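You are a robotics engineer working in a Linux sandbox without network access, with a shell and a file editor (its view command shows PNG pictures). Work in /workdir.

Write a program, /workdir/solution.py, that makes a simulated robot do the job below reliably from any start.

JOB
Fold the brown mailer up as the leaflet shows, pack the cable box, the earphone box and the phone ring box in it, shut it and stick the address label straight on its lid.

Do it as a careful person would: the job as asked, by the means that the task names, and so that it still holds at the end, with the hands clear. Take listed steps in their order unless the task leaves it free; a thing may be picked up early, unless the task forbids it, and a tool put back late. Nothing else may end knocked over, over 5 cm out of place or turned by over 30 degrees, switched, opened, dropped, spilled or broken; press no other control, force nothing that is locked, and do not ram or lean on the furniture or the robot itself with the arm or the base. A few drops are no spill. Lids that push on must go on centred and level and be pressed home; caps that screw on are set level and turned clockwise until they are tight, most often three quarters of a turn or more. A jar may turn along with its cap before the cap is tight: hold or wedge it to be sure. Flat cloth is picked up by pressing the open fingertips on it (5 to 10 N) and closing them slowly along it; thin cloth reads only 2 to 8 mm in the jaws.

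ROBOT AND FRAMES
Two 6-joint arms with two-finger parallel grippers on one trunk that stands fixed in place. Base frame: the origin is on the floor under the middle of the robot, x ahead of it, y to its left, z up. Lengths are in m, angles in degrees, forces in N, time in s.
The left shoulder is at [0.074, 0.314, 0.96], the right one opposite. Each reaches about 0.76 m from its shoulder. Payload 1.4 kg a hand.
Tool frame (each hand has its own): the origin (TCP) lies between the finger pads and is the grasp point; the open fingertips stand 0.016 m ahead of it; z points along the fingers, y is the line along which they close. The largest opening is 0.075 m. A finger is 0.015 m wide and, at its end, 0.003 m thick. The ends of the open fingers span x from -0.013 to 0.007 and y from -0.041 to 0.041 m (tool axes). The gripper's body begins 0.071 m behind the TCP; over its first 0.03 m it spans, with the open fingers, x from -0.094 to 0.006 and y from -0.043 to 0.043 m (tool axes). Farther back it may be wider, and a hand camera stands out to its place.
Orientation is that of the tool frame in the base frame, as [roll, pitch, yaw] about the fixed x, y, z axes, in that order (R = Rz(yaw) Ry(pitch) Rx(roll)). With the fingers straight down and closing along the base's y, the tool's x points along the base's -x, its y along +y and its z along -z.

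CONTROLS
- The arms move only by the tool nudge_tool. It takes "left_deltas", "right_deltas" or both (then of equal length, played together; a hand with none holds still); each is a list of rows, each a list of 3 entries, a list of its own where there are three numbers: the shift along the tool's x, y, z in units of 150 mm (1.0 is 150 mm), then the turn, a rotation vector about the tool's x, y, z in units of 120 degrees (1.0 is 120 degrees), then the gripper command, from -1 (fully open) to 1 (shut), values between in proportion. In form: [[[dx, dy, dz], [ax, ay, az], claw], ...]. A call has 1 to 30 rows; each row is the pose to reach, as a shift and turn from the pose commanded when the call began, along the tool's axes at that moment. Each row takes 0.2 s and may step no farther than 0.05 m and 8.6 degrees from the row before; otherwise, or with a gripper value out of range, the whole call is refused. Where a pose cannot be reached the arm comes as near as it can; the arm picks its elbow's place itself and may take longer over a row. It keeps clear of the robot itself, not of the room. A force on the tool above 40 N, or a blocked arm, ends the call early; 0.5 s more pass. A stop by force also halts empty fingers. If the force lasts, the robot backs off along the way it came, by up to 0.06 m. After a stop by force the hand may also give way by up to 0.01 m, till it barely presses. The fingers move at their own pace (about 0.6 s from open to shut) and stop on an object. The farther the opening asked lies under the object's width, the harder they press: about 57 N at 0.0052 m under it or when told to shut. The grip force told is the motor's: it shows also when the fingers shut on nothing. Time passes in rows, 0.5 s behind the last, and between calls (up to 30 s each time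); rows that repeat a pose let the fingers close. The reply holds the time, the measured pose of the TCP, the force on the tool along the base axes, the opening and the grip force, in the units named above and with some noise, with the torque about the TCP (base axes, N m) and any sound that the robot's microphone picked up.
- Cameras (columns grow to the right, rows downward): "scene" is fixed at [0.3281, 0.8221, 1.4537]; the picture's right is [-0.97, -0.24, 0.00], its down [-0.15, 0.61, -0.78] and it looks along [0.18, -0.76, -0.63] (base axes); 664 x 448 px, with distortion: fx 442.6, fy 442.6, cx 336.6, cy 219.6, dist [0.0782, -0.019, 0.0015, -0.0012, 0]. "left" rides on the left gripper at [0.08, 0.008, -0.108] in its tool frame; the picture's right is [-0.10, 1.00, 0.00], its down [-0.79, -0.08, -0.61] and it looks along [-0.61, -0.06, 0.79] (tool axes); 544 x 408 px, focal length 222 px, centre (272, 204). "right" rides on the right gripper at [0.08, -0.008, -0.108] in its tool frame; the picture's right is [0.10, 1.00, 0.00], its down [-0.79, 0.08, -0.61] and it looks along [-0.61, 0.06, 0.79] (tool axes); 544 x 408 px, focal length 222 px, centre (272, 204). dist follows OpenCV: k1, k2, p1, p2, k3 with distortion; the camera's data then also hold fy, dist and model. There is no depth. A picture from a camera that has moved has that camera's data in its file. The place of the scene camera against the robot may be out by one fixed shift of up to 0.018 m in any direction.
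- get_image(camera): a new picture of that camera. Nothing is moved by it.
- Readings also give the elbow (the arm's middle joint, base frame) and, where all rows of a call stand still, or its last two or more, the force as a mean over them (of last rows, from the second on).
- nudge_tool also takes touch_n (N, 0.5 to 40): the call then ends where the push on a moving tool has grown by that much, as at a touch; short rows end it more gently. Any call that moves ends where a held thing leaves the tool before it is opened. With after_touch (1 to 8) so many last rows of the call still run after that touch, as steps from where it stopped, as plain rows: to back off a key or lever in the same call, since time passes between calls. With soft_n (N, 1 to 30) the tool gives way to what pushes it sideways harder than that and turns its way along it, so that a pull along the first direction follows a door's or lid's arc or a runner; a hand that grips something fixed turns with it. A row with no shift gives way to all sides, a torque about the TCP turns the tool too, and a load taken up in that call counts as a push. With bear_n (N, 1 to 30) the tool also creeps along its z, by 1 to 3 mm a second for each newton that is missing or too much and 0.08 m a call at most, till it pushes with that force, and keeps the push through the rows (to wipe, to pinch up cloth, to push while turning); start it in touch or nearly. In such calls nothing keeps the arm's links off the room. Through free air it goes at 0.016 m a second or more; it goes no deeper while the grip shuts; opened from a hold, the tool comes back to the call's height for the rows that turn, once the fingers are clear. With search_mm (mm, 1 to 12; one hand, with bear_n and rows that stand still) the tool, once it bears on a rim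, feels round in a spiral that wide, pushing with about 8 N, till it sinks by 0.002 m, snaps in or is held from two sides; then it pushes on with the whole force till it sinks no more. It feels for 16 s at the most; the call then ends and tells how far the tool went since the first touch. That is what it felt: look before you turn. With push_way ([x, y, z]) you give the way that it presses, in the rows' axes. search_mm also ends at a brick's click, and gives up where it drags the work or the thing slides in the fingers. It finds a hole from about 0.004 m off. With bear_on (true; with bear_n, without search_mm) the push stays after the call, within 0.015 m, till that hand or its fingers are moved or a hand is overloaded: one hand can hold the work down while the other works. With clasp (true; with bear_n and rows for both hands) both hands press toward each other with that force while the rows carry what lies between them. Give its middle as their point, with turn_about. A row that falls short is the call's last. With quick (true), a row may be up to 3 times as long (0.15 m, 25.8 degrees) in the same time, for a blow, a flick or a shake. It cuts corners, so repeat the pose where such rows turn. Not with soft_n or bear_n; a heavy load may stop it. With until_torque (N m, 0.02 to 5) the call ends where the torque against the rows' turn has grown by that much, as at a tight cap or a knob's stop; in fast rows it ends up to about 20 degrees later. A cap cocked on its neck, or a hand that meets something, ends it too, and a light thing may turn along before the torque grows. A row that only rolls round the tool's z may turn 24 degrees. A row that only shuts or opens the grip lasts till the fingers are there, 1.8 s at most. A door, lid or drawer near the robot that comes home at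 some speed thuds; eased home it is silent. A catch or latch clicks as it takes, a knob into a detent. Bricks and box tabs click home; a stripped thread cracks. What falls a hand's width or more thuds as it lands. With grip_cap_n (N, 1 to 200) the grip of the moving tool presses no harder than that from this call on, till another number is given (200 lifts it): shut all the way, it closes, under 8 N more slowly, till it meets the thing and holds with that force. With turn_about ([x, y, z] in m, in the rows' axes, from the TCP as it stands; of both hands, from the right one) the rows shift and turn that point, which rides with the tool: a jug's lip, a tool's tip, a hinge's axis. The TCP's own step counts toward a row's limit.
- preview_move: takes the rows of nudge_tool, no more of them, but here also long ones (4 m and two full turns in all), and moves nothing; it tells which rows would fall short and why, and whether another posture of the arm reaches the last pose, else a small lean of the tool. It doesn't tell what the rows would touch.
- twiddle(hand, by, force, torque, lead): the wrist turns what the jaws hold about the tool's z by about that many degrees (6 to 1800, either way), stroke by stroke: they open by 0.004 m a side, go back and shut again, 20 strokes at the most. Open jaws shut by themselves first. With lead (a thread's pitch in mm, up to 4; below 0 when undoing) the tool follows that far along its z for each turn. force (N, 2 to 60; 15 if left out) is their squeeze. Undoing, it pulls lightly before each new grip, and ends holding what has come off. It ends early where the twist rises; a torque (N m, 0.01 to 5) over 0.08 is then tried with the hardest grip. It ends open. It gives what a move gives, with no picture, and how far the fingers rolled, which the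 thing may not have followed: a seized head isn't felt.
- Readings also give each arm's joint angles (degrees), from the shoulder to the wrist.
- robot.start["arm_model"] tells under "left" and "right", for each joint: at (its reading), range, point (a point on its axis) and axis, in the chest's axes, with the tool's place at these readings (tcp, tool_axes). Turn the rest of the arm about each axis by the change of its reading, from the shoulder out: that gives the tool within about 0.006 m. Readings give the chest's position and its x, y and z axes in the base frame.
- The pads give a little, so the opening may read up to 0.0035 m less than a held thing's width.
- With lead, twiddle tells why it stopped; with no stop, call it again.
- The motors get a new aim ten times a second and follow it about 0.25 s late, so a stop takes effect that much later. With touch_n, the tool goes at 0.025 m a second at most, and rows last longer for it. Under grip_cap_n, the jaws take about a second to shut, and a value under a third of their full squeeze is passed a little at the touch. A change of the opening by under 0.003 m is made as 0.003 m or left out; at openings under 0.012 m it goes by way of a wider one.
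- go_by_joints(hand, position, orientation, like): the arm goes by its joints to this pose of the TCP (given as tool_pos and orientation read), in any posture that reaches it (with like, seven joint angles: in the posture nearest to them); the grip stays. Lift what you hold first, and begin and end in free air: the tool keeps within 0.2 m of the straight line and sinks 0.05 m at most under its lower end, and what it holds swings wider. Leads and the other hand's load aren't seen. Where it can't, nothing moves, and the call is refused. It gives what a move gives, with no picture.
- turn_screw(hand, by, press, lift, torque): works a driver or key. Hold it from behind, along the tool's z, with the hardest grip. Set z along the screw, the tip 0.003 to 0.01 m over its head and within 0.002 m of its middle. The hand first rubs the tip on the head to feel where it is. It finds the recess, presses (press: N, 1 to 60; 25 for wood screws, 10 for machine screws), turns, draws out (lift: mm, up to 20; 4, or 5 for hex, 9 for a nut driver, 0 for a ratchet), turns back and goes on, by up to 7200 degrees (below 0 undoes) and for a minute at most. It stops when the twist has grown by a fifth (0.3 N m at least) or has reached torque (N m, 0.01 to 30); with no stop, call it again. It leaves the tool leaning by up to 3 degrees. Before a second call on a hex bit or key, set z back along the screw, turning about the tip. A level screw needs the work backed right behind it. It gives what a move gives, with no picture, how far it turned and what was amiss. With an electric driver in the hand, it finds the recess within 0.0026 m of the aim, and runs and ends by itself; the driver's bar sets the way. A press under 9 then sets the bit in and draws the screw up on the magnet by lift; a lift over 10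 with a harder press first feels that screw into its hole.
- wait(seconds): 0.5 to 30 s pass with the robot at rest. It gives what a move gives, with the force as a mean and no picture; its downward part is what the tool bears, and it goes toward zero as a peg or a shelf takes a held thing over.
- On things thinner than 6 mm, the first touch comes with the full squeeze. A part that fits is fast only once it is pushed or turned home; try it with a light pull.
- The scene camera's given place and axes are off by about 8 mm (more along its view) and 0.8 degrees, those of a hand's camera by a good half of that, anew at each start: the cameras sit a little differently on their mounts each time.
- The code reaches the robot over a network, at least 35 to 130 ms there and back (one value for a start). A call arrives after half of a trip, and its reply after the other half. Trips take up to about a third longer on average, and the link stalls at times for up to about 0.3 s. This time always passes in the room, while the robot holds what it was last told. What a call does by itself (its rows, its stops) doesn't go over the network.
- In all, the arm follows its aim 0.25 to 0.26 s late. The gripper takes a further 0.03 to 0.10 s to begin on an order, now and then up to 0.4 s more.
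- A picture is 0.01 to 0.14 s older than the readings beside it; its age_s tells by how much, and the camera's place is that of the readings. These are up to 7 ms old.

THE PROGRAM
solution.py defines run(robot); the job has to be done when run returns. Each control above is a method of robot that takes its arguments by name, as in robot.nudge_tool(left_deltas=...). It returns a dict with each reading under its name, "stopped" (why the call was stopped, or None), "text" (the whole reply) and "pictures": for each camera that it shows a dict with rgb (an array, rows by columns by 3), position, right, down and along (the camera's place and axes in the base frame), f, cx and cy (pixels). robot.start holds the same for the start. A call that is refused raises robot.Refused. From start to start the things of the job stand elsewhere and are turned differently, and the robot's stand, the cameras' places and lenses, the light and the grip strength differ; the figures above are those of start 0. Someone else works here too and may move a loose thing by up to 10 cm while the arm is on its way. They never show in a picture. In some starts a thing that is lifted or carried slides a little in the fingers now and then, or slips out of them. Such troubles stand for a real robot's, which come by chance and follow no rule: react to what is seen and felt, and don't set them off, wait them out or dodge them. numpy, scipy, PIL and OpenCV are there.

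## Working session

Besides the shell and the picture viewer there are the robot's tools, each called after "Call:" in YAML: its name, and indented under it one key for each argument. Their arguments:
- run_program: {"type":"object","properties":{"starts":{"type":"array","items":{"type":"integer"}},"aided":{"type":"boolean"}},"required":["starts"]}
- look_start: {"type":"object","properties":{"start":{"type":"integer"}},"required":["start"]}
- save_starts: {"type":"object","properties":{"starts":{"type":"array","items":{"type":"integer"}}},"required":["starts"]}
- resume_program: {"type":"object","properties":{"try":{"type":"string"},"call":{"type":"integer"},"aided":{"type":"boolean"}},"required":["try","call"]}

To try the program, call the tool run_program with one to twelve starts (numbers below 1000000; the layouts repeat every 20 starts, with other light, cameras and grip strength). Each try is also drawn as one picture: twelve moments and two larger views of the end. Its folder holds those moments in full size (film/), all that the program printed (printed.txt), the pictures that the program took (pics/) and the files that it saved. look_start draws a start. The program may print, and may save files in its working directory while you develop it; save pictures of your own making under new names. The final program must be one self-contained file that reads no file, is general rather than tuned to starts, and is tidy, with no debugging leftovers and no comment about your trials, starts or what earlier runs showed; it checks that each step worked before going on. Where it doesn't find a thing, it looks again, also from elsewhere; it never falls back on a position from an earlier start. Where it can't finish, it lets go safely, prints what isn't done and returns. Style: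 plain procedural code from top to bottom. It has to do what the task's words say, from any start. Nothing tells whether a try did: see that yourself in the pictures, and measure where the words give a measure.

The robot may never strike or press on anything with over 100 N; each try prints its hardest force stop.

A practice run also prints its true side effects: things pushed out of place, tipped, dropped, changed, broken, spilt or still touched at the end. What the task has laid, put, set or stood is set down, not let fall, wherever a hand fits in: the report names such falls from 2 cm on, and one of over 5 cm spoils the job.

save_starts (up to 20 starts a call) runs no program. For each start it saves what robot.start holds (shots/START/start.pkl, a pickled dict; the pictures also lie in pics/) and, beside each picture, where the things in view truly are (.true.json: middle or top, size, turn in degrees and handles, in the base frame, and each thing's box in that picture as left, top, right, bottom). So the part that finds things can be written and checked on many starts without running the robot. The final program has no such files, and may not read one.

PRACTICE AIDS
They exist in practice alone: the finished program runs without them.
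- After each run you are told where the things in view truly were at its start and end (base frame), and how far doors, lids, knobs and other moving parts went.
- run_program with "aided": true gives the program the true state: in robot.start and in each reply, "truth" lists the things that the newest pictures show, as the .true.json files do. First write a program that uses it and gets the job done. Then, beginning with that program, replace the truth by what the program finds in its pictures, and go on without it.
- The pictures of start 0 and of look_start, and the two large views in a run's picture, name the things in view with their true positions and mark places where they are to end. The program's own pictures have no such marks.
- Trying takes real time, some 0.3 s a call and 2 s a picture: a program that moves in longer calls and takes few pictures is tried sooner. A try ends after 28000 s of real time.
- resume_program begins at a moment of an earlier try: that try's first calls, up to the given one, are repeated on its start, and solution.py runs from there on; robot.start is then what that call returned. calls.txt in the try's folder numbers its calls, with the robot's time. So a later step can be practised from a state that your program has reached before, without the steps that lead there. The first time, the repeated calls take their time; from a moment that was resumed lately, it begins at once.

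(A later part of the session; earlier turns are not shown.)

View /workdir/v/a.png

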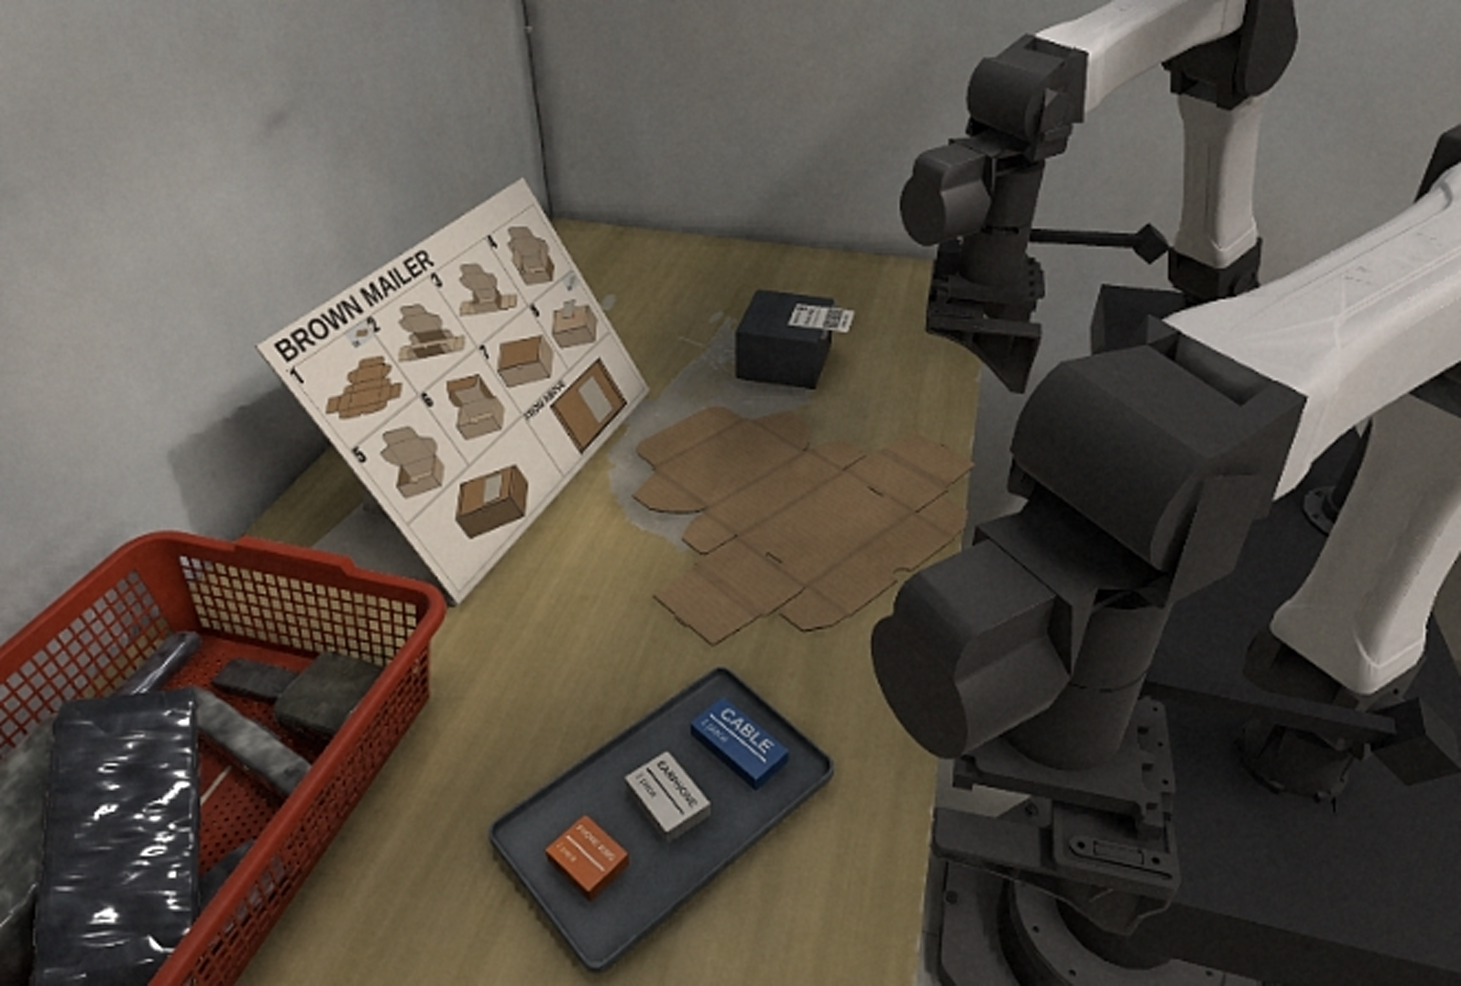

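View /workdir/v/b.png

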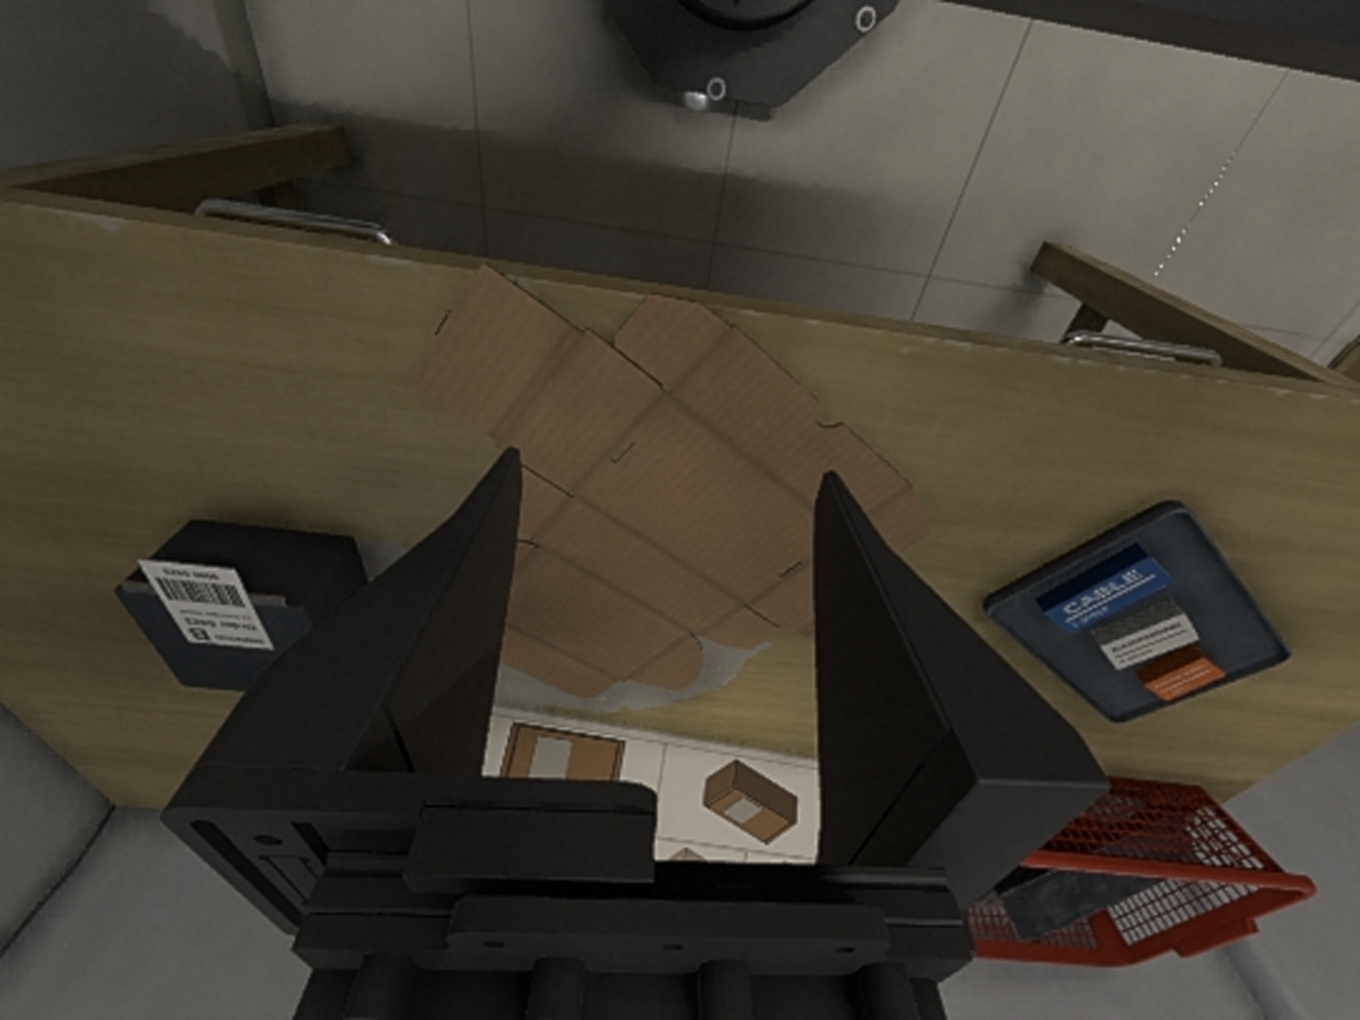

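View /workdir/v/m0.png

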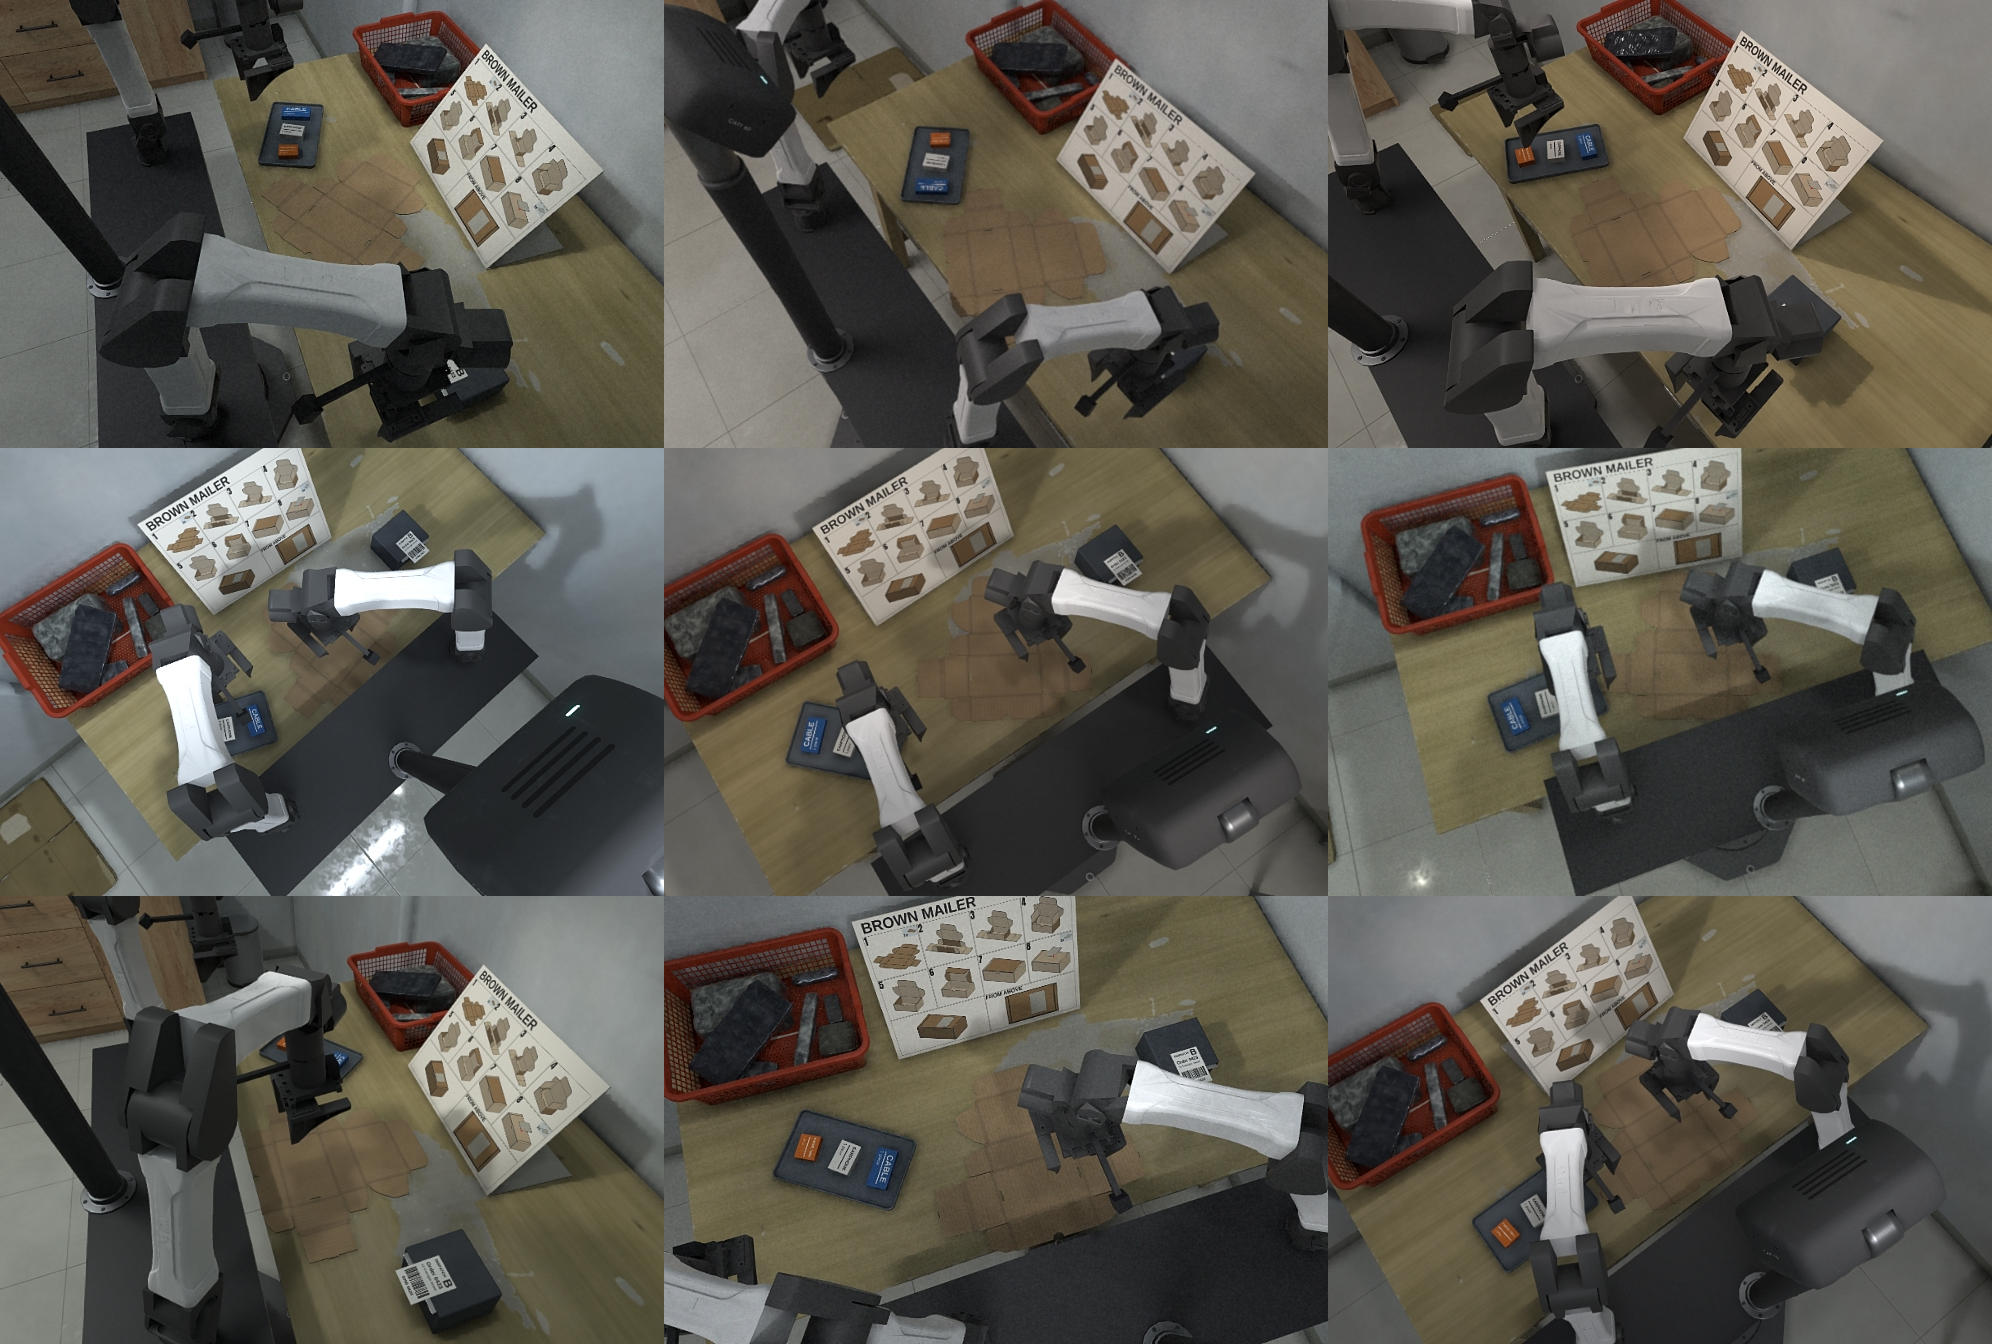

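```bash
cd /workdir; python3 -c "
import json,pickle
import numpy as np
np.set_printoptions(precision=3,suppress=True)
for i in range(20):
    T={}
    for c in ['scene','right','left']:
        d=json.load(open(f'shots/{i}/pics/000_{c}.true.json'))
        for t in d['things']: T[t['name']]=t
    s=pickle.load(open(f'shots/{i}/start.pkl','rb'))
    print(i,'scene',s['pictures']['scene']['position'],s['pictures']['scene']['f'],s['pictures']['scene']['rgb'].shape,'L',s['left_tool_pos'],'R',s['right_tool_pos'],s['chest position'], s['pictures']['left']['f'])
    for n in ['brown mailer','cable box','earphone box','phone ring box','address label']:
        t=T.get(n)
        if t: print('    ',n,t['centre'],t['size'],t['yaw'])
    print('    ',[n for n in T if n not in ['brown mailer','cable box','earphone box','phone ring box','address label'] and 'brown' not in n])
"
```

```text
0 scene [0.328 0.822 1.454] 442.6 (448, 664, 3) L [0.2166, 0.5076, 1.0055] R [0.2707, -0.0328, 0.967] [-0.0001, 0.0, 0.9599] 222.2
     brown mailer [0.441, 0.009, 0.751] [0.176, 0.103, 0.003] -123.0
     cable box [0.463, 0.318, 0.762] [0.08, 0.04, 0.016] 149.0
     earphone box [0.507, 0.383, 0.762] [0.062, 0.042, 0.017] 141.0
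     phone ring box [0.55, 0.448, 0.762] [0.05, 0.04, 0.016] 152.0
     address label [0.511, -0.315, 0.825] [0.056, 0.078, 0.0] -90.0
     []
1 scene [ 0.193 -0.541  1.582] 449.7 (448, 664, 3) L [0.2973, 0.2946, 1.0] R [0.2986, -0.397, 0.9622] [-0.0, 0.0001, 0.96] 222.2
     brown mailer [0.418, 0.043, 0.751] [0.176, 0.103, 0.003] -58.0
     cable box [0.438, 0.452, 0.762] [0.08, 0.04, 0.016] -22.0
     earphone box [0.406, 0.381, 0.762] [0.062, 0.042, 0.017] -30.0
     phone ring box [0.373, 0.31, 0.762] [0.05, 0.04, 0.016] -19.0
     address label [0.454, -0.355, 0.825] [0.056, 0.078, 0.0] -88.0
     ['label feeder', 'picking tray']
2 scene [-0.048 -0.548  1.96 ] 597.2 (448, 664, 3) L [0.2079, 0.5079, 1.0278] R [0.2955, -0.403, 0.9635] [-0.0, 0.0, 0.96] 222.2
     brown mailer [0.359, 0.029, 0.751] [0.176, 0.103, 0.003] -118.0
     cable box [0.357, 0.289, 0.762] [0.08, 0.04, 0.016] 142.0
     earphone box [0.408, 0.349, 0.762] [0.062, 0.042, 0.017] 134.0
     phone ring box [0.459, 0.408, 0.762] [0.05, 0.04, 0.016] 145.0
     address label [0.461, -0.365, 0.825] [0.056, 0.078, 0.0] -90.0
     ['label feeder', 'right drawer of the table', 'picking tray']
3 scene [ 0.117 -0.544  1.651] 466.9 (448, 664, 3) L [0.3489, 0.1876, 0.9663] R [0.2681, -0.4532, 0.9642] [0.0001, 0.0001, 0.96] 222.2
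     brown mailer [0.43, -0.072, 0.751] [0.176, 0.103, 0.003] -104.0
     cable box [0.527, 0.238, 0.762] [0.08, 0.04, 0.016] -113.0
     earphone box [0.457, 0.272, 0.762] [0.062, 0.042, 0.017] -121.0
     phone ring box [0.387, 0.306, 0.762] [0.05, 0.04, 0.016] -110.0
     address label [0.512, -0.431, 0.825] [0.056, 0.078, 0.0] -89.0
     ['picking tray', 'label feeder']
4 scene [0.13  0.101 1.8  ] 367.7 (448, 664, 3) L [0.3465, 0.1907, 0.9658] R [0.2692, -0.0517, 0.9663] [0.0003, -0.0001, 0.9599] 222.2
     brown mailer [0.274, -0.079, 0.751] [0.176, 0.103, 0.003] -81.0
     cable box [0.29, 0.231, 0.762] [0.08, 0.04, 0.016] 160.0
     earphone box [0.321, 0.303, 0.762] [0.062, 0.042, 0.017] 152.0
     phone ring box [0.352, 0.375, 0.762] [0.05, 0.04, 0.016] 163.0
     address label [0.361, -0.415, 0.825] [0.056, 0.078, 0.0] -90.0
     ['picking tray']
5 scene [0.064 0.187 2.146] 597.2 (448, 664, 3) L [0.3015, 0.2565, 0.9659] R [0.3199, -0.0946, 0.9663] [0.0001, -0.0, 0.9598] 222.2
     brown mailer [0.36, -0.032, 0.751] [0.176, 0.103, 0.003] -121.0
     cable box [0.485, 0.416, 0.762] [0.08, 0.04, 0.016] -43.0
     earphone box [0.429, 0.361, 0.762] [0.062, 0.042, 0.017] -51.0
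     phone ring box [0.373, 0.307, 0.762] [0.05, 0.04, 0.016] -40.0
     address label [0.408, -0.407, 0.825] [0.056, 0.078, 0.0] -89.0
     ['picking tray']
6 scene [-0.039  0.232  2.129] 597.2 (448, 664, 3) L [0.2785, 0.2818, 1.0026] R [0.2718, -0.0215, 0.9664] [-0.0, 0.0, 0.9601] 222.2
     brown mailer [0.303, 0.051, 0.751] [0.176, 0.103, 0.003] -109.0
     cable box [0.338, 0.469, 0.762] [0.08, 0.04, 0.016] 7.0
     earphone box [0.343, 0.391, 0.762] [0.062, 0.042, 0.017] -1.0
     phone ring box [0.349, 0.313, 0.762] [0.05, 0.04, 0.016] 10.0
     address label [0.361, -0.315, 0.825] [0.056, 0.078, 0.0] -90.0
     []
7 scene [ 0.179 -0.537  1.523] 447.1 (448, 664, 3) L [0.2059, 0.5173, 0.9659] R [0.2711, -0.0429, 0.9663] [-0.0001, -0.0, 0.9599] 222.2
     brown mailer [0.306, 0.012, 0.751] [0.176, 0.103, 0.003] -93.0
     cable box [0.475, 0.304, 0.762] [0.08, 0.04, 0.016] -140.0
     earphone box [0.428, 0.366, 0.762] [0.062, 0.042, 0.017] -148.0
     phone ring box [0.381, 0.428, 0.762] [0.05, 0.04, 0.016] -137.0
     address label [0.411, -0.315, 0.825] [0.056, 0.078, 0.0] -90.0
     []
8 scene [0.095 0.251 1.788] 527.8 (448, 664, 3) L [0.1948, 0.628, 0.9676] R [0.2705, 0.0442, 0.9653] [-0.0, -0.0, 0.9601] 222.2
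     brown mailer [0.29, 0.091, 0.751] [0.176, 0.103, 0.003] -91.0
     cable box [0.415, 0.383, 0.762] [0.08, 0.04, 0.016] 149.0
     earphone box [0.458, 0.447, 0.762] [0.062, 0.042, 0.017] 141.0
     phone ring box [0.502, 0.512, 0.762] [0.05, 0.04, 0.016] 152.0
     address label [0.411, -0.265, 0.825] [0.056, 0.078, 0.0] -90.0
     []
9 scene [-0.007  0.194  2.093] 597.2 (448, 664, 3) L [0.3044, 0.1362, 0.9667] R [0.3173, -0.1047, 0.9668] [-0.0001, 0.0001, 0.9602] 222.2
     brown mailer [0.324, -0.079, 0.751] [0.176, 0.103, 0.003] -93.0
     cable box [0.395, 0.192, 0.762] [0.08, 0.04, 0.016] -175.0
     earphone box [0.392, 0.27, 0.762] [0.062, 0.042, 0.017] 177.0
     phone ring box [0.39, 0.348, 0.762] [0.05, 0.04, 0.016] -172.0
     address label [0.411, -0.415, 0.825] [0.056, 0.078, 0.0] -90.0
     []
10 scene [0.219 0.037 1.843] 441.6 (448, 664, 3) L [0.2426, 0.4878, 0.9659] R [0.3219, -0.0928, 0.966] [0.0, 0.0001, 0.96] 222.2
     brown mailer [0.42, -0.037, 0.751] [0.176, 0.103, 0.003] -96.0
     cable box [0.519, 0.364, 0.762] [0.08, 0.04, 0.016] 41.0
     earphone box [0.568, 0.303, 0.762] [0.062, 0.042, 0.017] 33.0
     phone ring box [0.616, 0.242, 0.762] [0.05, 0.04, 0.016] 44.0
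     address label [0.511, -0.415, 0.825] [0.056, 0.078, 0.0] -90.0
     []
11 scene [0.203 1.032 1.766] 580.0 (448, 664, 3) L [0.2939, 0.3009, 0.9884] R [0.2728, 0.0258, 0.9656] [0.0, -0.0, 0.9601] 222.2
     brown mailer [0.341, 0.075, 0.751] [0.176, 0.103, 0.003] -102.0
     cable box [0.5, 0.383, 0.762] [0.08, 0.04, 0.016] -115.0
     earphone box [0.431, 0.42, 0.762] [0.062, 0.042, 0.017] -123.0
     phone ring box [0.362, 0.457, 0.762] [0.05, 0.04, 0.016] -112.0
     address label [0.461, -0.265, 0.825] [0.056, 0.078, 0.0] -90.0
     []
12 scene [0.184 0.11  1.791] 542.5 (448, 664, 3) L [0.3031, 0.1468, 0.9663] R [0.3239, -0.0864, 0.9663] [-0.0001, 0.0002, 0.96] 222.2
     brown mailer [0.382, -0.059, 0.751] [0.176, 0.103, 0.003] -68.0
     cable box [0.459, 0.383, 0.762] [0.08, 0.04, 0.016] -29.0
     earphone box [0.417, 0.317, 0.762] [0.062, 0.042, 0.017] -37.0
     phone ring box [0.375, 0.251, 0.762] [0.05, 0.04, 0.016] -26.0
     address label [0.411, -0.415, 0.825] [0.056, 0.078, 0.0] -90.0
     []
13 scene [0.14  0.015 1.822] 492.3 (448, 664, 3) L [0.3428, 0.1949, 0.9668] R [0.312, -0.1168, 0.9662] [0.0001, 0.0001, 0.9599] 222.2
     brown mailer [0.286, -0.081, 0.751] [0.176, 0.103, 0.003] -104.0
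     cable box [0.338, 0.367, 0.762] [0.08, 0.04, 0.016] 55.0
     earphone box [0.4, 0.32, 0.762] [0.062, 0.042, 0.017] 47.0
     phone ring box [0.462, 0.272, 0.762] [0.05, 0.04, 0.016] 58.0
     address label [0.361, -0.415, 0.825] [0.056, 0.078, 0.0] -90.0
     ['picking tray']
14 scene [0.091 0.082 1.766] 502.1 (448, 664, 3) L [0.2802, 0.188, 1.0205] R [0.269, -0.0492, 0.9661] [-0.0001, -0.0002, 0.96] 222.2
     brown mailer [0.242, -0.047, 0.751] [0.176, 0.103, 0.003] -73.0
     cable box [0.473, 0.324, 0.762] [0.08, 0.04, 0.016] -73.0
     earphone box [0.397, 0.305, 0.762] [0.062, 0.042, 0.017] -81.0
     phone ring box [0.321, 0.286, 0.762] [0.05, 0.04, 0.016] -70.0
     address label [0.361, -0.365, 0.825] [0.056, 0.078, 0.0] -90.0
     []
15 scene [-0.027 -0.272  1.748] 536.8 (448, 664, 3) L [0.3197, 0.0945, 0.967] R [0.3035, -0.1395, 0.9924] [0.0, 0.0002, 0.96] 222.2
     brown mailer [0.249, -0.083, 0.751] [0.176, 0.103, 0.003] -104.0
     cable box [0.235, 0.235, 0.762] [0.08, 0.04, 0.016] 80.0
     earphone box [0.311, 0.217, 0.762] [0.062, 0.042, 0.017] 72.0
     phone ring box [0.386, 0.199, 0.762] [0.05, 0.04, 0.016] 83.0
     address label [0.361, -0.465, 0.825] [0.056, 0.078, 0.0] -90.0
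     ['picking tray']
16 scene [ 0.199 -0.083  1.826] 541.0 (448, 664, 3) L [0.2322, 0.4948, 1.0272] R [0.2843, -0.4286, 0.9635] [0.0, -0.0, 0.96] 222.2
     brown mailer [0.361, -0.014, 0.751] [0.176, 0.103, 0.003] -67.0
     cable box [0.418, 0.333, 0.762] [0.08, 0.04, 0.016] 79.0
     earphone box [0.494, 0.314, 0.762] [0.062, 0.042, 0.017] 71.0
     phone ring box [0.57, 0.296, 0.762] [0.05, 0.04, 0.016] 82.0
     address label [0.454, -0.407, 0.825] [0.056, 0.078, 0.0] -103.0
     ['label feeder', 'right drawer of the table', 'picking tray']
17 scene [-0.048 -0.52   1.936] 597.2 (448, 664, 3) L [0.2975, 0.2583, 1.014] R [0.2964, -0.4043, 0.965] [0.0001, 0.0, 0.9598] 222.2
     brown mailer [0.415, 0.028, 0.751] [0.176, 0.103, 0.003] -111.0
     cable box [0.388, 0.335, 0.762] [0.08, 0.04, 0.016] 126.0
     earphone box [0.453, 0.378, 0.762] [0.062, 0.042, 0.017] 118.0
     phone ring box [0.519, 0.421, 0.762] [0.05, 0.04, 0.016] 129.0
     address label [0.461, -0.365, 0.825] [0.056, 0.078, 0.0] -90.0
     ['label feeder', 'picking tray', 'right drawer of the table']
18 scene [0.067 0.282 1.8  ] 472.7 (448, 664, 3) L [0.2224, 0.4968, 0.9733] R [0.3233, -0.0889, 0.9663] [0.0, 0.0001, 0.96] 222.2
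     brown mailer [0.229, -0.068, 0.751] [0.176, 0.103, 0.003] -92.0
     cable box [0.383, 0.415, 0.762] [0.08, 0.04, 0.016] 9.0
     earphone box [0.391, 0.338, 0.762] [0.062, 0.042, 0.017] 1.0
     phone ring box [0.399, 0.26, 0.762] [0.05, 0.04, 0.016] 12.0
     address label [0.361, -0.365, 0.825] [0.056, 0.078, 0.0] -90.0
     []
19 scene [-0.133  1.354  1.855] 597.2 (448, 664, 3) L [0.3228, 0.3235, 0.9674] R [0.2713, -0.0064, 0.9875] [0.0001, -0.0001, 0.9599] 222.2
     brown mailer [0.311, 0.054, 0.751] [0.176, 0.103, 0.003] -80.0
     cable box [0.373, 0.35, 0.762] [0.08, 0.04, 0.016] 155.0
     earphone box [0.41, 0.419, 0.762] [0.062, 0.042, 0.017] 147.0
     phone ring box [0.446, 0.488, 0.762] [0.05, 0.04, 0.016] 158.0
     address label [0.406, -0.354, 0.825] [0.056, 0.078, 0.0] -91.0
     ['picking tray']
```

```bash
cd /workdir; python3 -c "
import cv2,numpy as np
im=cv2.imread('shots/8/pics/000_scene.png')[0:170,180:425]
cv2.imwrite('v/a.png',cv2.resize(im,None,fx=6,fy=6,interpolation=cv2.INTER_CUBIC))
"
```

```text
(no output)
```

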